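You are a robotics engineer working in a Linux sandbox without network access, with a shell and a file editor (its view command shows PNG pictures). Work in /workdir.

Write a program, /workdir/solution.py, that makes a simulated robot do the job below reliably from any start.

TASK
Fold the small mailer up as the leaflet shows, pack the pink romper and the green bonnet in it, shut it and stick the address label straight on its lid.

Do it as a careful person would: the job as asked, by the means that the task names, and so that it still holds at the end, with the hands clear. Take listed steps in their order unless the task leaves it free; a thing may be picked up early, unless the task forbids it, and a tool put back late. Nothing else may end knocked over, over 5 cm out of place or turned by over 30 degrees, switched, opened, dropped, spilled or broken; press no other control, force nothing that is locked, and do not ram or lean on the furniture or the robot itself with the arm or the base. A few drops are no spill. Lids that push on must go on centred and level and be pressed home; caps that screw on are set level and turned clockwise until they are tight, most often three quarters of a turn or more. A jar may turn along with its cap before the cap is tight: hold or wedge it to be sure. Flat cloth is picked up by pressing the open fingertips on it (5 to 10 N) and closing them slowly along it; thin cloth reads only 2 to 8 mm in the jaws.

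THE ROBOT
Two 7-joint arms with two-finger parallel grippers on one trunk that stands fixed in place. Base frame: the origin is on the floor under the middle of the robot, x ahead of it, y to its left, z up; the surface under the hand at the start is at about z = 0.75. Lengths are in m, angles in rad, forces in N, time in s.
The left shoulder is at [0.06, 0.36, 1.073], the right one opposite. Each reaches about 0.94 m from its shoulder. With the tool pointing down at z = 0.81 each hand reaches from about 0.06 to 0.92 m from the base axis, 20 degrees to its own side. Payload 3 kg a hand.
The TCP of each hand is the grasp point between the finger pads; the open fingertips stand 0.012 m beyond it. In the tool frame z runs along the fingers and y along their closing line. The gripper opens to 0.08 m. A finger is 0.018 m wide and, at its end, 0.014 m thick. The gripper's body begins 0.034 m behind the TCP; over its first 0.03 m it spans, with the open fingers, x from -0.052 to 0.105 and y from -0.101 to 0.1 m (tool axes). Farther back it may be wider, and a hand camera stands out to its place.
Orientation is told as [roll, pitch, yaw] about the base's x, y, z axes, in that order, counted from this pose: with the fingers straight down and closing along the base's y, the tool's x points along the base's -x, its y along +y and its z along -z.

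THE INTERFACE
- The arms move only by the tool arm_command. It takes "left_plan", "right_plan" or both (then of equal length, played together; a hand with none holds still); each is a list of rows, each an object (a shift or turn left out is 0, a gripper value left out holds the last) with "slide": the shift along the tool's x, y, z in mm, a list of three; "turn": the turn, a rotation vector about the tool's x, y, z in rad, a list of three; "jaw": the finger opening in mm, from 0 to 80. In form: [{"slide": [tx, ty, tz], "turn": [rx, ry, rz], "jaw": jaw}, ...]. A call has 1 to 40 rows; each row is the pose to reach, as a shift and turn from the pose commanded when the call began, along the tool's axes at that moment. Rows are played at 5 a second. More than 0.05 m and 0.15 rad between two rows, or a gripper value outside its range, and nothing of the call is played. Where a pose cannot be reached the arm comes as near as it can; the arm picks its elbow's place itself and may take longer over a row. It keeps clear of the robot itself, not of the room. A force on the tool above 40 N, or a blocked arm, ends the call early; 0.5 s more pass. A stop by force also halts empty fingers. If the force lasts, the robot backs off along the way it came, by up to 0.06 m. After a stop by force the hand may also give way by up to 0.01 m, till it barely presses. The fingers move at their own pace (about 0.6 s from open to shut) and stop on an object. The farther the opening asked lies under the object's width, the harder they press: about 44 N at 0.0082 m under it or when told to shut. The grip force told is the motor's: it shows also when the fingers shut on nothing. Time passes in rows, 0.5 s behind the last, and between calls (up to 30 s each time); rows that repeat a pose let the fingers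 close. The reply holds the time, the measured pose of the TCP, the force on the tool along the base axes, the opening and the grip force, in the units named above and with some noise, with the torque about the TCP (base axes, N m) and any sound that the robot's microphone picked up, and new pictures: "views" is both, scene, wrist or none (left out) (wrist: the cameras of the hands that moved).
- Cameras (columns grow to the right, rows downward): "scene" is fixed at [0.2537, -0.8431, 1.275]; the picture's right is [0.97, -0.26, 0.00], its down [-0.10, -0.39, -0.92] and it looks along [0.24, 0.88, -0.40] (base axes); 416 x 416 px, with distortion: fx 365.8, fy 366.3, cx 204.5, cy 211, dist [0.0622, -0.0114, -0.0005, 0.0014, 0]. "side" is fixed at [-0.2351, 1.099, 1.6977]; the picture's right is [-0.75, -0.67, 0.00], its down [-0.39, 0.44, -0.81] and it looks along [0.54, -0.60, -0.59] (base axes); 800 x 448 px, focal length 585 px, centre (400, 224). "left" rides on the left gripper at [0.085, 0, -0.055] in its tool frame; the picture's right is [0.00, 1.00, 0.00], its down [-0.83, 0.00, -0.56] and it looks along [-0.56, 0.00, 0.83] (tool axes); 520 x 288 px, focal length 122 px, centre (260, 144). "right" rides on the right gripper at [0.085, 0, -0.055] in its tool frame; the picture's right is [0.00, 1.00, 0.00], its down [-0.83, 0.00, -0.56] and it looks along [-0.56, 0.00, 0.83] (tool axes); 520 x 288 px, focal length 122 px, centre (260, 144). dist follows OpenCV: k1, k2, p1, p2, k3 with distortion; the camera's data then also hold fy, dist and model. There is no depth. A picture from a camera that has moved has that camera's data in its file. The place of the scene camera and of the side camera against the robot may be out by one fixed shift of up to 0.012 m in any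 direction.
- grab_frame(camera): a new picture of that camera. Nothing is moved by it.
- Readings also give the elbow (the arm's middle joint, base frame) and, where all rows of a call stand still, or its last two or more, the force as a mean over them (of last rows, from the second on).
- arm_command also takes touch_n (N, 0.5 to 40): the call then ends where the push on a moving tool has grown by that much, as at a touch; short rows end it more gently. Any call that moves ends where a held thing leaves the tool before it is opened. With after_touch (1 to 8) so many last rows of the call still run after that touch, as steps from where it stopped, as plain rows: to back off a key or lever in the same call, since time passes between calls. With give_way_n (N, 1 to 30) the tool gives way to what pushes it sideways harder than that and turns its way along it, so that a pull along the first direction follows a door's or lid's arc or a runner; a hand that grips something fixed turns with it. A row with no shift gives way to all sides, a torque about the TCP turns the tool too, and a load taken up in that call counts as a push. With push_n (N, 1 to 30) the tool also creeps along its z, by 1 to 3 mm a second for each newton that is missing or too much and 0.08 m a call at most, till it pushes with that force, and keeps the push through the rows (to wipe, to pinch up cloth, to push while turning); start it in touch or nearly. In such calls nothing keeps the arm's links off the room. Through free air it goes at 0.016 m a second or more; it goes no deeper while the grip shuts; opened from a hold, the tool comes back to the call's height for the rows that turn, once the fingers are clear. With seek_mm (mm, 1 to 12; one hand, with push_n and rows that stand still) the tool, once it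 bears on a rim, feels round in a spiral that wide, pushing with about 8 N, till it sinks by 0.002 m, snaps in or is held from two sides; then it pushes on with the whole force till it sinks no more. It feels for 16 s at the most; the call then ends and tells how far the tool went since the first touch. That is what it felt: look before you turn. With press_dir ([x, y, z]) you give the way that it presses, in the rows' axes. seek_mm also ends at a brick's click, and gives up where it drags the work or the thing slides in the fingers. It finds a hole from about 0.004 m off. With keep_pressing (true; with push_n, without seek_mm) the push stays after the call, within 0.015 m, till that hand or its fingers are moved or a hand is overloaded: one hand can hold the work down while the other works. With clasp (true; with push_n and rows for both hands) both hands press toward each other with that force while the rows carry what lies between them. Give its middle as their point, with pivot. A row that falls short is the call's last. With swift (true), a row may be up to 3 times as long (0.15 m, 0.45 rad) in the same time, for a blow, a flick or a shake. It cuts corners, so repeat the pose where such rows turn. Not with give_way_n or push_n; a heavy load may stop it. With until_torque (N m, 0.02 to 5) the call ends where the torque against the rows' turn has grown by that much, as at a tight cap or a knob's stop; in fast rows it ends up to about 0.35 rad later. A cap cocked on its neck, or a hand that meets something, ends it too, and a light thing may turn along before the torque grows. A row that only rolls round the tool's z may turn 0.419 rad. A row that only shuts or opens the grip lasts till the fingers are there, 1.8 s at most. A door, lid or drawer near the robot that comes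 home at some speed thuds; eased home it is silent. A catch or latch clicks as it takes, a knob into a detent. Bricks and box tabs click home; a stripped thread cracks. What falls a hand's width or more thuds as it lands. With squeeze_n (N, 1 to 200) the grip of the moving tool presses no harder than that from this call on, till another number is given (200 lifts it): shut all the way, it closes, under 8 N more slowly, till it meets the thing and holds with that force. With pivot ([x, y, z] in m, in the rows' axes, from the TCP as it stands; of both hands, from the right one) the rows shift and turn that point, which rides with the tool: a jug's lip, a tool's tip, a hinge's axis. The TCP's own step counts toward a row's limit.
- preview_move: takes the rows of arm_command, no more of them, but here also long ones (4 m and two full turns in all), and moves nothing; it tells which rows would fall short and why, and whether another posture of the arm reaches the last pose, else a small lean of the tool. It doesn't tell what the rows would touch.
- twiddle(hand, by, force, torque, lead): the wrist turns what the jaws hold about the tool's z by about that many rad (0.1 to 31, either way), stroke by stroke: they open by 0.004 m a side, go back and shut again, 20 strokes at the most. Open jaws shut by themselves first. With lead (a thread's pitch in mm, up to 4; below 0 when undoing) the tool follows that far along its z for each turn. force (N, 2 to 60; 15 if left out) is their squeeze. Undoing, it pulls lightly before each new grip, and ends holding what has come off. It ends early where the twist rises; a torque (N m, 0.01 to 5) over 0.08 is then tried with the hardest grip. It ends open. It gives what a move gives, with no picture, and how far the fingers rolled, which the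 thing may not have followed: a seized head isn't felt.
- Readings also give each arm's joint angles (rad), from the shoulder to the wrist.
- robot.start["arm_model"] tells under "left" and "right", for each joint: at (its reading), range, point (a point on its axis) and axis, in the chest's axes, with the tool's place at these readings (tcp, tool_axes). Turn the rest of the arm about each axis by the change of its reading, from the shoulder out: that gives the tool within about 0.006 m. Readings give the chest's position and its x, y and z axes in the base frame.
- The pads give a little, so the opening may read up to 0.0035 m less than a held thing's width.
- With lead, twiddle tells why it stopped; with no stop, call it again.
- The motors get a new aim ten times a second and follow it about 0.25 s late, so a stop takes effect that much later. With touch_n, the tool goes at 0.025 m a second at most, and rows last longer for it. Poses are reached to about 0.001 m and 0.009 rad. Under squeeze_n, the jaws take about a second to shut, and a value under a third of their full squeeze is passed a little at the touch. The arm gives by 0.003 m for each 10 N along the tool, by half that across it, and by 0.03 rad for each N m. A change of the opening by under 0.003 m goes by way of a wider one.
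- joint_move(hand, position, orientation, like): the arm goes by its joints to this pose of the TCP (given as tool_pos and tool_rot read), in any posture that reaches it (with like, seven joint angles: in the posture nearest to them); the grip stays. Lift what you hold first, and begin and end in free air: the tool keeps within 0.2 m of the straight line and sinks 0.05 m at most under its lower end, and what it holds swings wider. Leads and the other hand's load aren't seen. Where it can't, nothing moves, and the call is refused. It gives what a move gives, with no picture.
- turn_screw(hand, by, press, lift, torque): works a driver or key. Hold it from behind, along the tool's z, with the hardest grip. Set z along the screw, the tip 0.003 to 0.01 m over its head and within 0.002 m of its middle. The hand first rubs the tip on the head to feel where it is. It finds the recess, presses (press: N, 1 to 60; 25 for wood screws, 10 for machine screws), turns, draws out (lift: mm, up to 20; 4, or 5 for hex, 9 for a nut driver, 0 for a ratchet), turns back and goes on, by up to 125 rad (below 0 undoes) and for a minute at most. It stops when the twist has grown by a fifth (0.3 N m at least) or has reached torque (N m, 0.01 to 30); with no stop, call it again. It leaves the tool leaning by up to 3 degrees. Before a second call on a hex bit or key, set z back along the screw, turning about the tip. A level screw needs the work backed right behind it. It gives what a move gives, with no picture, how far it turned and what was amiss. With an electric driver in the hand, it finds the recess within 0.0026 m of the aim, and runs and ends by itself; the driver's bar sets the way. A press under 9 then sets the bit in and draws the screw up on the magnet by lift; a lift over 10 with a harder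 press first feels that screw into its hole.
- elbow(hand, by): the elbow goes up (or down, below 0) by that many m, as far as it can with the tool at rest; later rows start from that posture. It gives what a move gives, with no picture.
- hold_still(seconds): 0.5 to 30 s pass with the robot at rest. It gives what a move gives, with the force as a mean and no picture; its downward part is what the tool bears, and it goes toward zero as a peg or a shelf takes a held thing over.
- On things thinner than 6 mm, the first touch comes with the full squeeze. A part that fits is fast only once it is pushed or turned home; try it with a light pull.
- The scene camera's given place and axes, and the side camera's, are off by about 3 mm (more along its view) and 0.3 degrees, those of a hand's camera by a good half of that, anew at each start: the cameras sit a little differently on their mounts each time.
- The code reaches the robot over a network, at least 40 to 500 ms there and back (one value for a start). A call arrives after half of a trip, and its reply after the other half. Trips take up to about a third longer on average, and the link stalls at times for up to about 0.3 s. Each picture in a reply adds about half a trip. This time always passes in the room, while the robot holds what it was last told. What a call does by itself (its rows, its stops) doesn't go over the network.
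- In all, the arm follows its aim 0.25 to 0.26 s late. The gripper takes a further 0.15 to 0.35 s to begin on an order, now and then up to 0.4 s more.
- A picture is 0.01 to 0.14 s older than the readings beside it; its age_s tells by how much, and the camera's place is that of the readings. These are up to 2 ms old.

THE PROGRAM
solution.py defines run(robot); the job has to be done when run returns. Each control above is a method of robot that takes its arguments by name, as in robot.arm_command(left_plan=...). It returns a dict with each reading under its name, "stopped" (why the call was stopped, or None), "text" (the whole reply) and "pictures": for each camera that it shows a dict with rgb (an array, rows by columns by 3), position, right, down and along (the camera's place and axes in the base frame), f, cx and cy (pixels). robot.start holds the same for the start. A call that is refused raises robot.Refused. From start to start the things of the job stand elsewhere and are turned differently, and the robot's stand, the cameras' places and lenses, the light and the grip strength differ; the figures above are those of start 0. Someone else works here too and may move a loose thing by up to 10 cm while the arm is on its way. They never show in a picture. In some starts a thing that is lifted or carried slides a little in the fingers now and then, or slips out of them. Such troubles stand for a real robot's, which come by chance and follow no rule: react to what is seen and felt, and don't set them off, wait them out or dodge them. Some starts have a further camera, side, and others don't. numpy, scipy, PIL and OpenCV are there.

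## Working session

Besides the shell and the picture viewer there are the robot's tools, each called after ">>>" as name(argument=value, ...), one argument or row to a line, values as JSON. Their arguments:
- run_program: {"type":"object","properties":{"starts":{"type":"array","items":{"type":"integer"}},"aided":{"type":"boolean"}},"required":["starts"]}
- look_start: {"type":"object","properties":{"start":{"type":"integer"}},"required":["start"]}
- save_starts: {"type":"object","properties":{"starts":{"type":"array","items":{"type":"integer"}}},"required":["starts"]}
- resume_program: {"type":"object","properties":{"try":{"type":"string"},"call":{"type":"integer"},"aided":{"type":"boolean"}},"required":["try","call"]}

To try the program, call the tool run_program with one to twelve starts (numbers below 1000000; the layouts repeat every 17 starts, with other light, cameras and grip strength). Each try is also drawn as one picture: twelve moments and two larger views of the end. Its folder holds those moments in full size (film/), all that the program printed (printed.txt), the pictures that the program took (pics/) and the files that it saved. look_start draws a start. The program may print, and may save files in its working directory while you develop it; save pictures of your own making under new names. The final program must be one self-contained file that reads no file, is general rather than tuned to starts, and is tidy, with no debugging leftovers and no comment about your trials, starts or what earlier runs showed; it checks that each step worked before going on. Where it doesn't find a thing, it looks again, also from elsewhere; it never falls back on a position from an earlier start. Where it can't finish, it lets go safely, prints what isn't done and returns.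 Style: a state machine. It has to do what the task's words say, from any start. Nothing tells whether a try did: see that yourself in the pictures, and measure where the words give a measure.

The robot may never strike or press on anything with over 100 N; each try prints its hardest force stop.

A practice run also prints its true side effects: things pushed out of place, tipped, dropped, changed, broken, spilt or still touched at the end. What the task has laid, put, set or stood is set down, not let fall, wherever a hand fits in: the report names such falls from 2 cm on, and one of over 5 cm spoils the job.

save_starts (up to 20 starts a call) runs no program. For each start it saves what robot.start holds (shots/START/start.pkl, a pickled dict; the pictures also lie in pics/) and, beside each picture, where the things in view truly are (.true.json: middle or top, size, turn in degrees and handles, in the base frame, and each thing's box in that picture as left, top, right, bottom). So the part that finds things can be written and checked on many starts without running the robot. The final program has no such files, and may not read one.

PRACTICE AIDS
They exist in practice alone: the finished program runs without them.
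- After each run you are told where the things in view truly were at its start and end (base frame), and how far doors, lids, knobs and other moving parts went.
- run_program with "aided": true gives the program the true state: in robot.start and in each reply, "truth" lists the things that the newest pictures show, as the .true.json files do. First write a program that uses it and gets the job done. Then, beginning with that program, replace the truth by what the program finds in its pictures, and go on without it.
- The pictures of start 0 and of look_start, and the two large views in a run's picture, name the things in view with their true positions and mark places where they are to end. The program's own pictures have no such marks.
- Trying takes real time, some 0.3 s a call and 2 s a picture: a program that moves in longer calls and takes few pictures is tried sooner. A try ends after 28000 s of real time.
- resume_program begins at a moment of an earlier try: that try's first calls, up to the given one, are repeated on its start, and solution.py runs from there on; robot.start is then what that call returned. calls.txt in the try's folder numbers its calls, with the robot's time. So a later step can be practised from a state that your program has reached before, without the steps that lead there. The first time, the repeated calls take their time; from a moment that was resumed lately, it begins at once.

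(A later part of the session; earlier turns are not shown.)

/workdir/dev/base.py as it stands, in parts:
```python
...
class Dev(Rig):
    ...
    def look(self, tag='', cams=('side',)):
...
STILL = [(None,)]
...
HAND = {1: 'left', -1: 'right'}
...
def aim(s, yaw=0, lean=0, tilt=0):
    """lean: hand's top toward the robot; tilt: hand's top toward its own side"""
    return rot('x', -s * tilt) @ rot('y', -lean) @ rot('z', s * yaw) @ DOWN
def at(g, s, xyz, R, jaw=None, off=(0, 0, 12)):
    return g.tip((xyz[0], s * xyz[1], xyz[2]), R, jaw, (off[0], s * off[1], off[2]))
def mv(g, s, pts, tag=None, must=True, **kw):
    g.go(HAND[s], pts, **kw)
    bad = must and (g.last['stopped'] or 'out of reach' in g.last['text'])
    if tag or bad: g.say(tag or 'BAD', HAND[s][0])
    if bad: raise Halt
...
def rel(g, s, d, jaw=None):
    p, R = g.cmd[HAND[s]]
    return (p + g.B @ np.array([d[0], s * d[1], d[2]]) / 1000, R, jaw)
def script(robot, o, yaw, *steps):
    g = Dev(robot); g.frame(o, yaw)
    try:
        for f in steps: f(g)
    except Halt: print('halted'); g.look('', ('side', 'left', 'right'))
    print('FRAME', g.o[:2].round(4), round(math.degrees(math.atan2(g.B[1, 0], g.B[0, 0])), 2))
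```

```bash
cd /workdir && cat dev/steps.py dev/e9.py; cat dev/model.py; ls
```

```text
def pull(g, d=55):
    two=lambda x,z: {s:[at(g,s,(x,205,z),aim(s),0)] for s in (1,-1)}
    mv2(g,two(62,120)); mv2(g,two(62,6),'low'); mv2(g,two(62,0),step=0.002)
    mv2(g,two(53-d,0),'pulled',step=0.004)
    mv2(g,{s:[rel(g,s,(4,0,2)),rel(g,s,(4,0,110),80)] for s in (1,-1)})
    refit(g,g.look('',('left','right')))

def front(g, s=1, hold=0):
    refit(g,g.look('',('left','right')))
    Rq=aim(s,lean=22)
    pin=lambda x,z,l: at(g,-s,(x,45,z),aim(-s,lean=l),80,(-9,0,12))
    def push(x0,a,d,dx=0,dz=0,r=None):
        r=r or x0+113.5
        return at(g,s,(x0-r*cd(a)-1.25*sd(a)+dx,105,1.25+r*sd(a)-1.25*cd(a)+dz),Rq,80,(-9,0,12-d))
    def touch():
        mv(g,s,[push(-48.5,0,14,6)],must=False,step=0.001,touch_n=2); g.say('touch')
        return g.where(HAND[s],(-9,0,-2))[0]+113.5
    mv2(g,{s:[push(48.5,0,14,-30,80),push(48.5,0,14,-10,20),push(48.5,0,14,-6)],-s:[pin(100,60,-25),pin(100,6,-25)]})
    mv(g,-s,[pin(100,0,-25),pin(100,-2,-25)],step=0.002); mv(g,-s,[rel(g,-s,(-3,0,0))]); press(g,-s,24)
    dx=touch(); print('dx',dx)
    mv(g,s,[push(48.5,a,d,dx+1.5) for a,d in ((2,12),(5,11),(10,10),(15,10),(20,10),(25,10))]+STILL*2,'b25',step=0.008); g.look('',(HAND[s],))
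    mv(g,s,[push(48.5,a,10,dx+1) for a in (32,40,48,56,64,72)]+STILL*2,'b72',step=0.015); g.look('',(HAND[s],))
    mv(g,s,[push(48.5,a,10,dx) for a in (60,48,36)]+[push(48.5,28,10,dx-20)],step=0.025)
    unpin(g,-s); g.look('rest',(HAND[s],'side'))
    arc=lambda a: pin(48.5-34.5*cd(a)+2.5*sd(a),1.25+34.5*sd(a)+1.25*cd(a),-30)
    mv2(g,{-s:[pin(80,70,-30),pin(35,60,-30),arc(50)],s:[push(48.5,0,14,-25,50),push(48.5,0,14,-12,10)]})
    mv(g,-s,[arc(30),arc(15),arc(5)],step=0.006)
    mv(g,-s,[pin(14,0,-30),pin(14,-2,-30)],step=0.002); mv(g,-s,[rel(g,-s,(-3,0,0))]); press(g,-s,24)
    refit(g,g.look('flat',(HAND[s],'side')))
    mv(g,s,[push(-48.5,0,14,-6)]); dx=touch(); print('dx',dx)
    mv(g,s,[push(-48.5,a,d,dx+e) for a,d,e in ((5,13,1.5),(12,11,1.5),(25,9,1.5),(45,8,0.5),(60,8,0))],step=0.004)
    face=lambda a,r=56: push(-48.5,a,0,dx,0,r)
    mv(g,s,[face(a) for a in (75,90,103,115,128,140)]+STILL*2,'a140',step=0.008); g.look('',(HAND[s],))
    mv(g,s,[face(115),face(95),face(70),face(70,110)],step=0.02)
    unpin(g,-s); mv2(g,{s:[rel(g,s,(10,40,50))],-s:[rel(g,-s,(0,0,120))]}); refit(g,g.look('free',(HAND[s],'side')))

def flap_pin(g, s):
    flap=lambda z: at(g,s,(-10,175,z),aim(s,0,0,0),60)
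    mv(g,s,[flap(130),flap(8)]); mv(g,s,[flap(-1)],step=0.002); press(g,s)

def back(g, s=-1):
    def push(a,d,r=217.5):
        return at(g,s,(48.5+r*cd(a)+1.25*sd(a),50,1.25+r*sd(a)-1.25*cd(a)),aim(s),0,(9,0,12-d))
    flap=lambda z: at(g,-s,(0,200,z),aim(-s,-90,0,15),66,(9,0,12))
    mv2(g,{-s:[at(g,-s,(-10,200,130),aim(-s,-45,0,15),66),flap(60),flap(8)],s:[at(g,s,(150,50,230),aim(s),0),at(g,s,(265,50,180),aim(s),0),push(24,20,232)]})
    mv(g,-s,[flap(-1)],step=0.002); press(g,-s)
    mv(g,s,[push(a,20) for a in (28,36,44,52,60,68,76,84)]+STILL*2,'d84',step=0.025); g.look('',(HAND[s],))
    mv(g,s,[push(a,0,196) for a in (92,100,108,116,124,132,138)]+STILL*2,'d138',step=0.025); g.look('',(HAND[s],'side'))
    for a in (142,146):
        mv(g,s,[push(a,0,196)]+STILL*2,'d%d'%a,step=0.008); g.look('',(HAND[s],'side'))
    mv(g,s,[push(a,0,196) for a in (130,115,100,85,70,58)]+[push(58,0,270)],step=0.04); refit(g,g.look('rest',(HAND[s],'side')))

def ear_point(w, th, r, e, s, gap=0):
    """outer face of an ear; w=+1 back wall, -1 front wall"""
    n=s*sd(e)-(1.25+gap)*cd(e); y=100+s*cd(e)+(1.25+gap)*sd(e)
    return (w*(48.5+r*cd(th)-n*sd(th)), y, 1.25+r*sd(th)+n*cd(th))
def front_ear_path(s, th=72):
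    R=aim(s,0,8)
    far=lambda e,d,q=35,gap=0: (ear_point(-1,th+d,29,e,q,gap),R,0,(-9,-15,12))
    near=lambda e,d,q=30: (ear_point(-1,th+d,29,e,q),R,0,(9,-15,12))
    return [far(0,0,35,14),far(0,0,35,3),far(5,0),far(15,0),far(35,0),far(55,0),far(75,0,36),far(90,0,42),near(105,0,26),near(120,0,26),near(130,0,26)]
def back_ear_path1(s, th=76):
    R=aim(s,90,0,31)
    p=lambda e,d,q=35,gap=0: (ear_point(1,th+d,26,e,q,gap),R,80,(9,-41,12))
    return [p(0,0,48,14),p(0,0,35,14),p(0,0,35,4),p(5,12),p(15,22),p(35,18,36),p(45,14,38),p(54,11,40)]
def back_ear_path2(s, th=76):
    R=aim(s,0,15)
    near=lambda e,d,q=35,gap=0: (ear_point(1,th+d,34,e,q,gap),R,60,(9,-45,12))
    far=lambda e,d,q=30: (ear_point(1,th+d,32,e,q),R,60,(-9,-45,12))
    return [near(25,0,54,10),near(25,0,36,10),near(35,3),near(55,8),near(75,3,36),near(90,0,42),far(105,-3,26),far(120,-6,26),far(130,-8,26)]
def shift(p,d): return ((p[0][0]+d[0],p[0][1]+d[1],p[0][2]+d[2]),)+p[1:]
def ears(g, s=-1, thb=76, thf=72):
    A=lambda P: [at(g,s,*p) for p in P]; cams=(HAND[s],'scene')
    P=front_ear_path(s,thf)
    mv(g,s,A([shift(P[0],(-10,60,200)),shift(P[0],(-10,0,70)),P[0]]),'f0'); joints(g)
    mv(g,s,A(P[1:4])+STILL*2,'f15',step=0.008); g.look('',cams[:1])
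    mv(g,s,A(P[4:])+STILL*2,'f135',step=0.008); g.look('',cams)
    mv(g,s,A([shift(P[-1],(10,25,0)),shift(P[-1],(10,50,20)),shift(P[-1],(10,70,100))]),step=0.025)
    P=back_ear_path1(s,thb)
    mv(g,s,A([shift(P[0],(-20,20,90)),shift(P[0],(0,10,30)),P[0],P[1]]),'b0'); joints(g); g.look('',cams[:1])
    mv(g,s,A(P[2:5])+STILL*2,'b15',step=0.008); g.look('',cams)
    mv(g,s,A(P[5:])+STILL*2,'b62',step=0.008); g.look('',cams)
    mv(g,s,A([shift(P[-1],(10,25,5)),shift(P[-1],(10,50,25)),shift(P[-1],(-10,60,90))]),step=0.025)
    P=back_ear_path2(s,thb)
    mv(g,s,A([shift(P[0],(-20,15,80)),shift(P[0],(-5,10,30)),P[0],P[1]]),'c0'); joints(g); g.look('',cams[:1])
    mv(g,s,A(P[2:])+STILL*2,'c135',step=0.008); g.look('',cams)
    mv(g,s,A([shift(P[-1],(-10,25,0)),shift(P[-1],(-15,50,20)),shift(P[-1],(-25,70,100))]),step=0.025); g.look('rest',cams)

def home(g, s, p=None, R=None):
    h=HAND[s]; R=aim(s) if R is None else R; p=np.array(p or (0.52,0.22*s,1.02))
    g.last=g.robot.joint_move(hand=h,position=p.round(4).tolist(),orientation=Rot.from_matrix(R@DOWN).as_euler('xyz').round(4).tolist(),like=[0.15,0.05,0.15,2.25,0,0.85,0.3])
    g.sync(h); print('home',h,g.last['t'],g.last[h+'_joint angles'])
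def joints(g): print('   ',g.last['left_joint angles'],g.last['right_joint angles'])
def wall_grip(g, s, th, r=38, y=70, tilt=10, jaw=None, d=(0,0,0)):
    R=rot('y',th-90)@aim(s,-90,0,tilt)
    return at(g,s,(-48.5-r*cd(th)+d[0],y+(r-38)*math.tan(math.radians(tilt))+d[1],1.25+r*sd(th)+d[2]),R,jaw)
def grip(g, s, th=78, y=70):
    mv(g,s,[at(g,s,(-80,y+20,170),aim(s,-90),36),wall_grip(g,s,th,75,y,d=(-5,0,0))]); mv(g,s,[wall_grip(g,s,th,38,y,d=(-4,0,0))]+STILL,step=0.015)
    mv(g,s,[(None,None,0)]); mv(g,s,[wall_grip(g,s,th,38,y)]+STILL,'gripped')
def seat(g, s, th=78, y=70):
    mv(g,s,[wall_grip(g,s,th,38,y,d=(0,0,-4))]+STILL*2,'pressed',step=0.002)
def release(g, s, th=78, y=70):
    mv(g,s,[wall_grip(g,s,th,38,y),(None,None,30)]); mv(g,s,[wall_grip(g,s,th,80,y),wall_grip(g,s,th,150,y)],step=0.03)
def g1(g):
    unpin(g,1); mv(g,1,[rel(g,1,(0,20,150))]); home(g,1); home(g,-1); refit(g,g.look('',('left','scene')))
    grip(g,1); g.frame((0.545,-0.04),0); mv(g,1,[rel(g,1,(0,0,2)),wall_grip(g,1,78,d=(0,0,2))],step=0.02); seat(g,1); joints(g)
    refit(g,g.look('',('left','scene')))
    ears(g,-1,76,78); g.say('end'); joints(g)

def rolled(g, a, pose, deg, y):
    """pose turned about the line Y=y on the table, so that the side away from hand a rises"""
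    Q=g.B@rot('x',-a*deg)@g.B.T; c=g.P(0,a*y,0)
    return (c+Q@(pose[0]-c),Q@pose[1],pose[2])
def flap(g, s=-1, th=78, pivot=238, roll=13.5):
    a=-s; cams=(HAND[s],'scene')
    def under(al,yaw,tilt,r=112,X=0):
        gap=1.25+9*abs(sd(yaw))*sd(min(90,al+tilt))+15*abs(cd(yaw))*sd(min(90,al+tilt))
        return at(g,s,(X,103.3+r*cd(al)+gap*sd(al),1.25+r*sd(al)-gap*cd(al)),aim(s,yaw,0,tilt),0)
    tip=lambda y,z: at(g,s,(0,y,z),aim(s,90,0,38),0,(9,0,12))
    held=wall_grip(g,a,th)
    mv2(g,{a:[held]+[rolled(g,a,held,roll*k/4,pivot) for k in (1,2,3,4)],s:[tip(245,170)]},step=0.02)
    mv(g,s,[tip(245,80)]); mv(g,s,[tip(208,80)]+STILL,'in',step=0.012); g.look('',cams)
    mv2(g,{a:[rolled(g,a,held,roll*k/6,pivot) for k in (5,4,3,2,1,0)]+[wall_grip(g,a,th,d=(0,0,-4))]+STILL*2,
           s:[tip(y,80) for y in (207,205,202,197,191,184,182)]},'down',step=0.012); g.look('',cams)
    if g.last[HAND[s]+'_wrist_force'][2]>-0.0 and False: raise Halt
    mv(g,s,[under(52,90,34),under(60,90,26)]+STILL*2,'f60',step=0.012); T=g.look('',cams)
    mv(g,s,[under(64,60,17),under(68,30,8),under(72,0,0,118),under(80,0,0,120),under(90,0,0,120)]+STILL*2,'f90',step=0.012); T.update(g.look('',cams))
    if T.get(HAND[s]+' outer wall',{'now':0})['now']<50: raise Halt
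def square(g, a):
    mv(g,a,[wall_grip(g,a,t,d=(0,0,-4)) for t in (82,86,90)]+STILL*2,'sq',step=0.004)
def tuckin(g, s=-1):
    cams=(HAND[s],)
    P=lambda yi,z,jaw: at(g,s,(0,yi+jaw/2,z),aim(s),jaw)
    mv(g,s,[P(135,121,20),P(135,121,44),P(135,121,70)]+STILL*2+[P(121,120,70)],step=0.008)
    mv(g,s,[P(100,118,70),P(77,108,70),P(60,92,70),P(52,70,70)]+STILL*2,'i90',step=0.01); g.look('',cams)
    mv(g,s,[P(52,55,70),P(52,55,60)]+STILL*2+[P(54,40,60),P(54,40,54)]+STILL*2+[P(60,27,47)]+STILL*2,'i135',step=0.008); g.look('',cams)
    mv(g,s,[at(g,s,(0,92,27),aim(s),28)]+STILL*2,'j28',step=0.004); g.look('',cams)
    mv(g,s,[at(g,s,(0,99.8,27),aim(s),0)]+STILL*3,'shut',must=False,step=0.004,squeeze_n=20); g.look('',cams+('scene',))
    mv(g,s,[at(g,s,(0,99.8,24),aim(s),0)]+STILL*3,'down',must=False,step=0.002); g.look('',cams)
    mv(g,s,[(None,None,30)],'open',must=False); mv(g,s,[rel(g,s,(0,0,50)),rel(g,s,(0,60,130))],step=0.02); g.look('rest',cams+('scene',))
def run(robot):
    script(robot,(0.545,-0.040),0.3,resync,lambda g: square(g,1),tuckin)
def resync(g):
    g.jaw['left']=0; g.cmd['left']=(g.cmd['left'][0]+[0,0,-0.003],g.cmd['left'][1])

# The blank, in mm. Box frame: origin on the table under the floor's middle, x towards the lid, y left, z up.
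CARD = 2.5
HALF_X, HALF_Y, WALL = 48.5, 103.3, 65.0

def _rect(x0, x1, y0, y1):
    return [(x0, y0), (x1, y0), (x1, y1), (x0, y1)]

def _panels():
    """name: (parent, point on the hinge, outward direction, outline), all as the blank lies flat."""
    panels = {
        'floor': (None, (0, 0), (1, 0), _rect(-48.5, 48.5, -103.3, 103.3)),
        'front': ('floor', (-48.5, 0), (-1, 0), [(-48.5, -100), (-48.5, 100), (-113.5, 100), (-113.5, 10.5), (-106, 7.5),
                                                 (-103, 0), (-106, -7.5), (-113.5, -10.5), (-113.5, -100)]),
        'back': ('floor', (48.5, 0), (1, 0), _rect(48.5, 113.5, -100, 100)),
        'lid': ('back', (113.5, 0), (1, 0), _rect(113.5, 207, -91.5, 91.5)),
        'tuck': ('lid', (207, 0), (1, 0), [(207, -87), (246, -87), (256, -84.3), (263.3, -77), (266, -67), (266, 67),
                                           (263.3, 77), (256, 84.3), (246, 87), (207, 87)]),
    }
    ear = [(51.5, 100), (111, 100), (111, 119), (95.5, 144), (54.5, 144), (51.5, 140)]
    wing = [(115, 91.5), (200, 91.5), (181, 147.5), (156, 147.5), (141, 135.5), (128, 121), (119.5, 106.5)]
    for side, s in (('left', 1), ('right', -1)):
        for name, parent, y, outline in (
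                ('front ear', 'front', 100, [(-a, b) for a, b in ear]), ('back ear', 'back', 100, ear),
                ('wing', 'lid', 91.5, wing), ('outer', 'floor', 103.3, _rect(-49.5, 49.5, 103.3, 168.3)),
                ('top', side + ' outer', 168.3, _rect(-45.5, 45.5, 168.3, 175.3)),
                ('inner', side + ' top', 175.3, [(-45.5, 175.3), (45.5, 175.3), (42.5, 238.5), (-42.5, 238.5)])):
            panels[side + ' ' + name] = (parent, (0, s * y), (0, s), [(a, s * b) for a, b in outline])
    return panels

PANELS = _panels()

def panel_frames(angles):
    """name: (R, t), which carry a point of the flat blank to its folded place in the box frame."""
    frames = {}
    for name, (parent, hinge, out, _) in PANELS.items():
        if parent is None:
            frames[name] = (np.eye(3), np.zeros(3))
            continue
        turn = rot((out[1], -out[0], 0), angles.get(name, 0.0))
        pivot = np.array([hinge[0], hinge[1], CARD / 2])
        R, t = frames[parent]
        frames[name] = (R @ turn, R @ (pivot - turn @ pivot) + t)
    return frames
clear.py
dev
ik.py
mont.py
pics
runs
shots
solution.py
start0
t1.py
t2.py
t3.py
t4.py
v
vis.py
```

>>> resume_program(
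  try="030_start9",
  call=106,
  aided=true,
)

```text
start 9: the program ran to its end; ended at 183 s after 17 calls; force stops 0; side effects: order box front is still touched; picture: runs/031_start9/film.png
truly, at the start (base frame, m): small mailer middle [0.488, -0.049, 0.751], turned -91.0 degrees; pink romper middle [0.526, 0.274, 0.758], turned 7.0 degrees; small mailer inside top [0.492, -0.049, 0.753], turned -91.0 degrees; green bonnet middle [0.495, 0.393, 0.759], turned 9.0 degrees; address label middle [0.458, -0.452, 0.825], turned -81.0 degrees; small mailer left inner wall middle [0.492, 0.158, 0.751], turned to -0.0 degrees (shut 90.0, open 0.0); small mailer left wall top middle [0.491, 0.123, 0.751], turned to -0.0 degrees (shut 90.0, open 0.0); small mailer left outer wall middle [0.49, 0.087, 0.751], turned to -0.0 degrees (shut 90.0, open 0.0); small mailer left back ear middle [0.57, 0.071, 0.751], turned to 0.0 degrees (shut 90.0, open 0.0); small mailer right back ear middle [0.565, -0.171, 0.751], turned to 0.0 degrees (shut 90.0, open 0.0); small mailer right lid wing middle [0.646, -0.167, 0.751], turned to 0.0 degrees (shut 90.0, open 0.0); small mailer left front ear middle [0.411, 0.074, 0.751], turned to -0.0 degrees (shut 90.0, open 0.0); small mailer right wall top middle [0.485, -0.221, 0.751], turned to -0.0 degrees (shut 90.0, open 0.0); small mailer right inner wall middle [0.484, -0.256, 0.751], turned to -0.0 degrees (shut 90.0, open 0.0); small mailer right outer wall middle [0.485, -0.185, 0.751], turned to -0.0 degrees (shut 90.0, open 0.0); small mailer left lid wing middle [0.65, 0.064, 0.751], turned to 0.0 degrees (shut 90.0, open 0.0)
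truly, at the end (base frame, m): small mailer middle [0.547, -0.042, 0.752], turned -90.0 degrees; small mailer inside top [0.551, -0.042, 0.753], turned -90.0 degrees; green bonnet middle [0.495, 0.393, 0.759], turned 9.0 degrees; address label middle [0.458, -0.452, 0.825], turned -81.0 degrees; small mailer left front ear middle [0.497, 0.079, 0.782], turned to -0.7 degrees (shut 90.0, open 0.0); small mailer front wall middle [0.498, -0.042, 0.784], turned to 90.0 degrees (shut 90.0, open 0.0); small mailer left outer wall middle [0.546, 0.094, 0.752], turned to 0.8 degrees (shut 90.0, open 0.0); small mailer right wall top middle [0.547, -0.142, 0.818], turned to 70.0 degrees (shut 90.0, open 0.0); small mailer left wall top middle [0.546, 0.13, 0.752], turned to 1.1 degrees (shut 90.0, open 0.0); small mailer right lid wing middle [0.643, -0.156, 0.853], turned to 14.7 degrees (shut 90.0, open 0.0); small mailer left back ear middle [0.609, 0.08, 0.779], turned to -0.9 degrees (shut 90.0, open 0.0); small mailer back wall middle [0.61, -0.042, 0.78], turned to 62.0 degrees (shut 90.0, open 0.0); small mailer right outer wall middle [0.547, -0.145, 0.784], turned to 89.7 degrees (shut 90.0, open 0.0); small mailer right inner wall middle [0.547, -0.137, 0.787], turned to 107.0 degrees (shut 90.0, open 0.0); small mailer right back ear middle [0.591, -0.142, 0.789], turned to 89.3 degrees (shut 90.0, open 0.0); small mailer right front ear middle [0.52, -0.142, 0.783], turned to 89.4 degrees (shut 90.0, open 0.0)
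truly, parts that move: small mailer left inner wall turns from 90 (shut) to 0 (open) degrees: -0 at the start, -0 to 4.6 on the way, 4.3 at the end; small mailer left wall top turns from 90 (shut) to 0 (open) degrees: -0 at the start, -0.5 to 5.2 on the way, 1.1 at the end; small mailer left outer wall turns from 90 (shut) to 0 (open) degrees: -0 at the start, -0 to 2.7 on the way, 0.8 at the end; small mailer left back ear turns from 90 (shut) to 0 (open) degrees: 0 at the start, -1.1 to 0 on the way, -0.9 at the end; small mailer right back ear turns from 90 (shut) to 0 (open) degrees: 0 at the start, 0 to 90 on the way, 89.3 at the end; small mailer right lid wing turns from 90 (shut) to 0 (open) degrees: 0 at the start, 0 to 14.7 on the way, 14.7 at the end; small mailer left front ear turns from 90 (shut) to 0 (open) degrees: -0 at the start, -1 to -0 on the way, -0.7 at the end; small mailer right wall top turns from 90 (shut) to 0 (open) degrees: -0 at the start, -0 to 97.5 on the way, 70 at the end
sq t=160 l(-47.5 69.8 39.4) F(-2.1 0.7 17.1) w3.1 g38
i90 t=167 r(0.1 -87.0 70.7) F(1.1 -0.5 1.2) w70.2 g0
  LOOK  bw=62 fw=90 lbe=-1 lfe=-1 low=1 lwt=1 rbe=90 rfe=90 riw=10 rlw=15 row=90 rwt=78 box[1.0, -1.0, 2.0] yaw1 tilt0
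i135 t=171 r(0.6 -83.6 28.2) F(1.0 0.9 1.2) w47.3 g0
  LOOK  bw=62 fw=90 lbe=-1 lfe=-1 low=1 lwt=1 rbe=89 rfe=89 riw=39 rlw=15 row=89 rwt=97 box[1.0, -1.0, 1.0] yaw0 tilt0
j28 t=173 r(0.4 -91.1 27.7) F(-1.3 0.1 1.0) w28.0 g1
  LOOK  bw=62 fw=90 lbe=-1 lfe=-1 low=1 lwt=1 rbe=89 rfe=90 riw=57 rlw=15 row=90 rwt=98 box[1.0, -0.0, 2.0] yaw0 tilt0
shut t=175 r(0.3 -98.5 27.9) F(-1.8 1.8 2.5) w18.5 g18
  LOOK  bw=62 fw=90 lbe=-1 lfe=-1 low=1 lwt=1 rbe=89 rfe=89 riw=88 rlw=15 row=89 rwt=80 box[2.0, -3.0, 2.0] yaw0 tilt0
down t=177 r(0.4 -100.3 28.3) F(-5.6 -1.3 11.2) w12.9 g16
  LOOK  bw=62 fw=90 lbe=-1 lfe=-1 low=1 lwt=1 rbe=90 rfe=90 riw=105 rlw=15 row=90 rwt=70 box[2.0, -2.0, 1.0] yaw1 tilt0
open t=180 r(0.2 -102.2 28.2) F(0.5 1.4 -0.5) w30.2 g0
  LOOK rest bw=62 fw=90 lbe=-1 lfe=-1 low=1 lwt=1 rbe=89 rfe=89 riw=107 rlw=15 row=90 rwt=70 box[2.0, -2.0, 2.0] yaw0 tilt0
FRAME [ 0.545 -0.04 ] 0.3
```

```bash
cd /workdir && ls runs/031_start9/ runs/031_start9/pics | head -50; cat runs/031_start9/calls.txt | tail -20; cat mont.py
```

```text
runs/031_start9/:
calls.txt
film
film.png
log.txt
pics
printed.txt
solution.py

runs/031_start9/pics:
134_scene.json
134_scene.png
139_right.json
139_right.png
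141_right.json
141_right.png
143_right.json
143_right.png
145_right.json
145_right.png
146_scene.json
146_scene.png
148_right.json
148_right.png
151_right.json
151_right.png
152_scene.json
152_scene.png
104 158.0 s arm_command
105 158.2 s grab_frame
106 158.5 s grab_frame
107 160.3 s arm_command
108 163.5 s arm_command
109 167.0 s arm_command
110 167.2 s grab_frame
111 170.9 s arm_command
112 171.1 s grab_frame
113 172.9 s arm_command
114 173.1 s grab_frame
115 175.0 s arm_command
116 175.2 s grab_frame
117 175.5 s grab_frame
118 177.3 s arm_command
119 177.5 s grab_frame
120 180.0 s arm_command
121 182.4 s arm_command
122 182.6 s grab_frame
123 182.9 s grab_frame
import sys, cv2, numpy as np
def mont(files, out, cols=2, scale=1.0, labels=True):
    ims=[cv2.imread(f) if isinstance(f,str) else f for f in files]
    ims=[cv2.resize(i,None,fx=scale,fy=scale,interpolation=cv2.INTER_CUBIC if scale>1 else cv2.INTER_AREA) for i in ims]
    h=max(i.shape[0] for i in ims); w=max(i.shape[1] for i in ims)
    rows=(len(ims)+cols-1)//cols
    M=np.zeros((rows*h,cols*w,3),np.uint8)
    for k,i in enumerate(ims):
        r,c=divmod(k,cols); M[r*h:r*h+i.shape[0],c*w:c*w+i.shape[1]]=i
        if labels and isinstance(files[k],str):
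            cv2.putText(M,'/'.join(files[k].split('/')[-3:]),(c*w+4,r*h+14),0,0.45,(0,0,255),1)
    cv2.imwrite(out,M)
if __name__=='__main__':
    mont(sys.argv[4:],sys.argv[1],int(sys.argv[2]),float(sys.argv[3]))
```

View /workdir/runs/031_start9/film.png

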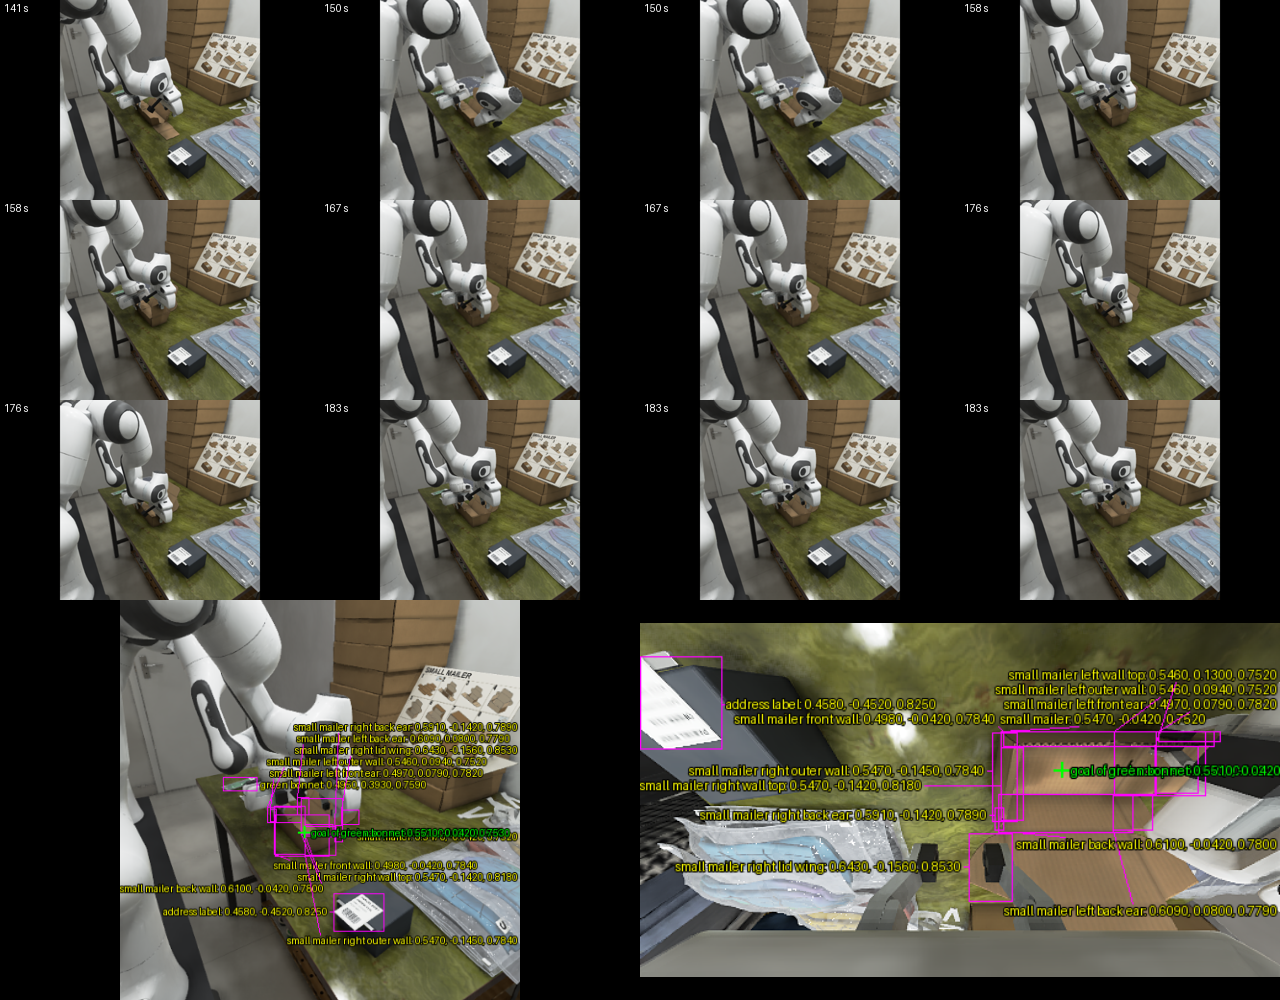

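```bash
cd /workdir && cat > dev/e10.py <<'EOF'
def run(robot):
    script(robot,(0.545,-0.040),0.3,resync,fin)
def resync(g):
    g.jaw['left']=0; g.cmd['left']=(g.cmd['left'][0]+[0,0,-0.003],g.cmd['left'][1])
def fin(g,s=-1):
    cams=(HAND[s],)
    mv(g,s,[at(g,s,(0,99.8,27),aim(s),0)]+STILL*5,'shut',must=False,step=0.004); print(g.last['text'][-400:]); g.look('',cams+('scene',))
    mv(g,s,[(None,None,30)],'open',must=False); mv(g,s,[rel(g,s,(0,0,50)),rel(g,s,(0,60,130))],step=0.02); g.look('rest',cams+('scene',))
EOF
cat dev/base.py dev/steps.py dev/e10.py > solution.py
```

```text
(no output)
```

>>> resume_program(
  try="031_start9",
  call=114,
  aided=true,
)

```text
start 9: the program ran to its end; ended at 181 s after 7 calls; force stops 0; side effects: order box front is still touched; picture: runs/032_start9/film.png
truly, at the start (base frame, m): small mailer middle [0.488, -0.049, 0.751], turned -91.0 degrees; pink romper middle [0.526, 0.274, 0.758], turned 7.0 degrees; small mailer inside top [0.492, -0.049, 0.753], turned -91.0 degrees; green bonnet middle [0.495, 0.393, 0.759], turned 9.0 degrees; address label middle [0.458, -0.452, 0.825], turned -81.0 degrees; small mailer left inner wall middle [0.492, 0.158, 0.751], turned to -0.0 degrees (shut 90.0, open 0.0); small mailer left wall top middle [0.491, 0.123, 0.751], turned to -0.0 degrees (shut 90.0, open 0.0); small mailer left outer wall middle [0.49, 0.087, 0.751], turned to -0.0 degrees (shut 90.0, open 0.0); small mailer left back ear middle [0.57, 0.071, 0.751], turned to 0.0 degrees (shut 90.0, open 0.0); small mailer right back ear middle [0.565, -0.171, 0.751], turned to 0.0 degrees (shut 90.0, open 0.0); small mailer right lid wing middle [0.646, -0.167, 0.751], turned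 to 0.0 degrees (shut 90.0, open 0.0); small mailer left front ear middle [0.411, 0.074, 0.751], turned to -0.0 degrees (shut 90.0, open 0.0); small mailer right wall top middle [0.485, -0.221, 0.751], turned to -0.0 degrees (shut 90.0, open 0.0); small mailer right inner wall middle [0.484, -0.256, 0.751], turned to -0.0 degrees (shut 90.0, open 0.0); small mailer right outer wall middle [0.485, -0.185, 0.751], turned to -0.0 degrees (shut 90.0, open 0.0); small mailer left lid wing middle [0.65, 0.064, 0.751], turned to 0.0 degrees (shut 90.0, open 0.0)
truly, at the end (base frame, m): small mailer middle [0.547, -0.041, 0.752], turned -90.0 degrees; small mailer inside top [0.551, -0.041, 0.753], turned -90.0 degrees; green bonnet middle [0.495, 0.393, 0.759], turned 9.0 degrees; address label middle [0.458, -0.452, 0.825], turned -81.0 degrees; small mailer left front ear middle [0.497, 0.08, 0.782], turned to -0.7 degrees (shut 90.0, open 0.0); small mailer front wall middle [0.498, -0.041, 0.784], turned to 90.2 degrees (shut 90.0, open 0.0); small mailer left outer wall middle [0.546, 0.095, 0.752], turned to 0.7 degrees (shut 90.0, open 0.0); small mailer right inner wall middle [0.547, -0.155, 0.815], turned to 61.1 degrees (shut 90.0, open 0.0); small mailer right wall top middle [0.547, -0.186, 0.804], turned to 54.8 degrees (shut 90.0, open 0.0); small mailer left wall top middle [0.545, 0.131, 0.752], turned to 1.1 degrees (shut 90.0, open 0.0); small mailer left back ear middle [0.609, 0.081, 0.779], turned to -1.0 degrees (shut 90.0, open 0.0); small mailer right lid wing middle [0.643, -0.155, 0.853], turned to 14.7 degrees (shut 90.0, open 0.0); small mailer back wall middle [0.61, -0.04, 0.78], turned to 62.1 degrees (shut 90.0, open 0.0); small mailer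 right outer wall middle [0.547, -0.166, 0.776], turned to 48.4 degrees (shut 90.0, open 0.0); small mailer right back ear middle [0.593, -0.15, 0.788], turned to 64.1 degrees (shut 90.0, open 0.0); small mailer left inner wall middle [0.545, 0.166, 0.754], turned to 1.2 degrees (shut 90.0, open 0.0)
truly, parts that move: small mailer left inner wall turns from 90 (shut) to 0 (open) degrees: -0 at the start, -0 to 1.2 on the way, 1.2 at the end; small mailer left wall top turns from 90 (shut) to 0 (open) degrees: -0 at the start, -0 to 1.2 on the way, 1.1 at the end; small mailer left outer wall turns from 90 (shut) to 0 (open) degrees: -0 at the start, -0 to 1.4 on the way, 0.7 at the end; small mailer left back ear turns from 90 (shut) to 0 (open) degrees: 0 at the start, -1 to 0 on the way, -1 at the end; small mailer right back ear turns from 90 (shut) to 0 (open) degrees: 0 at the start, 0 to 89.9 on the way, 64.1 at the end; small mailer right lid wing turns from 90 (shut) to 0 (open) degrees: 0 at the start, 0 to 14.7 on the way, 14.7 at the end; small mailer left front ear turns from 90 (shut) to 0 (open) degrees: -0 at the start, -0.7 to -0 on the way, -0.7 at the end; small mailer right wall top turns from 90 (shut) to 0 (open) degrees: -0 at the start, -0 to 97.5 on the way, 54.8 at the end
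shut t=176 r(0.7 -100.5 29.0) F(1.7 -0.6 4.9) w8.9 g39
an force: [0.72, -0.28, 4.66]
right_wrist_torque: [0.0, 0.07, 0.05]
right_width: 0.0089
right_finger_force: 39.2
right_joint angles: [0.244, 0.478, 0.161, 2.258, -0.183, 0.414, 0.548]
right_elbow: [0.2693, -0.2939, 1.3191]
right joints allow a turn about the tool's z of: [2.443, -4.712]
chest position: [-0.0003, 0.0001, 1.0731]
chest axes: [[1.0, 0.0, 0.0004], [0.0, 1.0, 0.0], [-0.0004, 0.0, 1.0]]
  LOOK  bw=62 fw=90 lbe=-1 lfe=-1 low=1 lwt=1 rbe=90 rfe=90 riw=111 rlw=15 row=90 rwt=69 box[2.0, -0.0, 1.0] yaw0 tilt0
open t=178 r(0.5 -100.4 29.2) F(-1.1 0.6 0.3) w30.1 g0
  LOOK rest bw=62 fw=90 lbe=-1 lfe=-1 liw=1 low=1 lwt=1 rbe=64 riw=61 rlw=15 row=48 rwt=55 box[2.0, -1.0, 2.0] yaw0 tilt0
FRAME [ 0.545 -0.04 ] 0.3
```

```bash
cd /workdir && tail -8 runs/032_start9/calls.txt && cat > dev/e10.py <<'EOF'
def run(robot):
    script(robot,(0.545,-0.040),0.3,resync,fin)
def resync(g):
    g.jaw['left']=0; g.jaw['right']=0; g.cmd['left']=(g.cmd['left'][0]+[0,0,-0.003],g.cmd['left'][1])
def fin(g,s=-1):
    cams=(HAND[s],)
    mv(g,s,STILL*3,'ease',must=False,squeeze_n=8); g.look('',cams)
    for z in (25,22,20,18):
        mv(g,s,[at(g,s,(0,100.3,z),aim(s),0)]+STILL*2,'z%d'%z,must=False,step=0.002); g.look('',cams)
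        if g.last['right_wrist_force'][2]>20: break
    mv(g,s,[rel(g,s,(0,0,2),30)],'open',must=False); mv(g,s,[rel(g,s,(0,0,50)),rel(g,s,(0,60,130))],step=0.02); g.look('rest',cams+('scene',))
EOF
cat dev/base.py dev/steps.py dev/e10.py > solution.py
```

```text
114 173.1 s grab_frame
115 175.6 s arm_command
116 175.8 s grab_frame
117 176.1 s grab_frame
118 178.0 s arm_command
119 180.3 s arm_command
120 180.5 s grab_frame
121 180.9 s grab_frame
```

>>> resume_program(
  try="032_start9",
  call=115,
  aided=true,
)

```text
start 9: the program ran to its end; ended at 189 s after 14 calls; force stops 0; side effects: order box front is still touched; picture: runs/033_start9/film.png
truly, at the start (base frame, m): small mailer middle [0.488, -0.049, 0.751], turned -91.0 degrees; pink romper middle [0.526, 0.274, 0.758], turned 7.0 degrees; small mailer inside top [0.492, -0.049, 0.753], turned -91.0 degrees; green bonnet middle [0.495, 0.393, 0.759], turned 9.0 degrees; address label middle [0.458, -0.452, 0.825], turned -81.0 degrees; small mailer left inner wall middle [0.492, 0.158, 0.751], turned to -0.0 degrees (shut 90.0, open 0.0); small mailer left wall top middle [0.491, 0.123, 0.751], turned to -0.0 degrees (shut 90.0, open 0.0); small mailer left outer wall middle [0.49, 0.087, 0.751], turned to -0.0 degrees (shut 90.0, open 0.0); small mailer left back ear middle [0.57, 0.071, 0.751], turned to 0.0 degrees (shut 90.0, open 0.0); small mailer right back ear middle [0.565, -0.171, 0.751], turned to 0.0 degrees (shut 90.0, open 0.0); small mailer right lid wing middle [0.646, -0.167, 0.751], turned to 0.0 degrees (shut 90.0, open 0.0); small mailer left front ear middle [0.411, 0.074, 0.751], turned to -0.0 degrees (shut 90.0, open 0.0); small mailer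 right wall top middle [0.485, -0.221, 0.751], turned to -0.0 degrees (shut 90.0, open 0.0); small mailer right inner wall middle [0.484, -0.256, 0.751], turned to -0.0 degrees (shut 90.0, open 0.0); small mailer right outer wall middle [0.485, -0.185, 0.751], turned to -0.0 degrees (shut 90.0, open 0.0); small mailer left lid wing middle [0.65, 0.064, 0.751], turned to 0.0 degrees (shut 90.0, open 0.0)
truly, at the end (base frame, m): small mailer middle [0.546, -0.041, 0.751], turned -90.0 degrees; small mailer inside top [0.55, -0.041, 0.753], turned -90.0 degrees; green bonnet middle [0.495, 0.393, 0.759], turned 9.0 degrees; address label middle [0.458, -0.452, 0.825], turned -81.0 degrees; small mailer left front ear middle [0.497, 0.08, 0.782], turned to -0.7 degrees (shut 90.0, open 0.0); small mailer front wall middle [0.498, -0.041, 0.784], turned to 90.2 degrees (shut 90.0, open 0.0); small mailer left outer wall middle [0.546, 0.095, 0.752], turned to 0.7 degrees (shut 90.0, open 0.0); small mailer right wall top middle [0.547, -0.141, 0.817], turned to 89.0 degrees (shut 90.0, open 0.0); small mailer left wall top middle [0.545, 0.131, 0.752], turned to 1.1 degrees (shut 90.0, open 0.0); small mailer right lid wing middle [0.642, -0.155, 0.853], turned to 14.7 degrees (shut 90.0, open 0.0); small mailer left back ear middle [0.609, 0.081, 0.779], turned to -0.9 degrees (shut 90.0, open 0.0); small mailer back wall middle [0.61, -0.04, 0.78], turned to 62.1 degrees (shut 90.0, open 0.0); small mailer right outer wall middle [0.547, -0.144, 0.784], turned to 89.6 degrees (shut 90.0, open 0.0); small mailer right inner wall middle [0.547, -0.137, 0.785], turned to 90.4 degrees (shut 90.0, open 0.0); small mailer right front ear middle [0.52, -0.141, 0.782], turned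 to 89.4 degrees (shut 90.0, open 0.0); small mailer right back ear middle [0.591, -0.141, 0.789], turned to 89.2 degrees (shut 90.0, open 0.0)
truly, parts that move: small mailer left inner wall turns from 90 (shut) to 0 (open) degrees: -0 at the start, -0 to -0 on the way, -0 at the end; small mailer left wall top turns from 90 (shut) to 0 (open) degrees: -0 at the start, -0 to 1.2 on the way, 1.1 at the end; small mailer left outer wall turns from 90 (shut) to 0 (open) degrees: -0 at the start, -0 to 0.8 on the way, 0.7 at the end; small mailer left back ear turns from 90 (shut) to 0 (open) degrees: 0 at the start, -1 to 0 on the way, -0.9 at the end; small mailer right back ear turns from 90 (shut) to 0 (open) degrees: 0 at the start, 0 to 89.6 on the way, 89.2 at the end; small mailer right lid wing turns from 90 (shut) to 0 (open) degrees: 0 at the start, 0 to 14.7 on the way, 14.7 at the end; small mailer left front ear turns from 90 (shut) to 0 (open) degrees: -0 at the start, -0.7 to -0 on the way, -0.7 at the end; small mailer right wall top turns from 90 (shut) to 0 (open) degrees: -0 at the start, -0 to 97.5 on the way, 89 at the end
ease t=177 r(0.8 -100.7 28.8) F(-1.6 0.4 6.1) w9.3 g9
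  LOOK  bw=62 fw=90 lbe=-1 lfe=-1 low=1 lwt=1 rbe=90 rfe=90 riw=110 rlw=15 row=90 rwt=70 box[2.0, -0.0, 1.0] yaw0 tilt0
z25 t=179 r(0.7 -100.6 27.6) F(0.9 -1.0 9.4) w9.4 g10 | heard: click
  LOOK  bw=62 fw=90 lbe=-1 lfe=-1 low=1 lwt=1 rbe=89 rfe=90 riw=100 rlw=15 row=90 rwt=80 box[2.0, -0.0, 1.0] yaw0 tilt0
z22 t=181 r(0.7 -100.6 25.6) F(0.1 -1.4 11.3) w9.4 g10
  LOOK  bw=62 fw=90 lbe=-1 lfe=-1 low=1 lwt=1 rbe=89 rfe=90 riw=100 rlw=15 row=90 rwt=81 box[2.0, -0.0, 1.0] yaw0 tilt0
z20 t=182 r(0.7 -100.4 23.0) F(-0.0 -3.5 10.8) w9.4 g10
  LOOK  bw=62 fw=90 lbe=-1 lfe=-1 low=1 lwt=1 rbe=90 rfe=90 riw=99 rlw=15 row=90 rwt=81 box[2.0, -0.0, 1.0] yaw0 tilt0
z18 t=184 r(0.7 -100.3 22.6) F(-1.0 -4.6 15.1) w9.4 g10
  LOOK  bw=62 fw=90 lbe=-1 lfe=-1 low=1 lwt=1 rbe=90 rfe=90 riw=98 rlw=15 row=90 rwt=82 box[2.0, -0.0, 1.0] yaw0 tilt0
open t=186 r(0.4 -100.1 21.7) F(-0.2 0.5 8.5) w30.4 g0
  LOOK rest bw=62 fw=90 lbe=-1 lfe=-1 low=1 lwt=1 rbe=89 rfe=89 riw=90 rlw=15 row=90 rwt=89 box[1.0, -1.0, 1.0] yaw0 tilt0
FRAME [ 0.545 -0.04 ] 0.3
```

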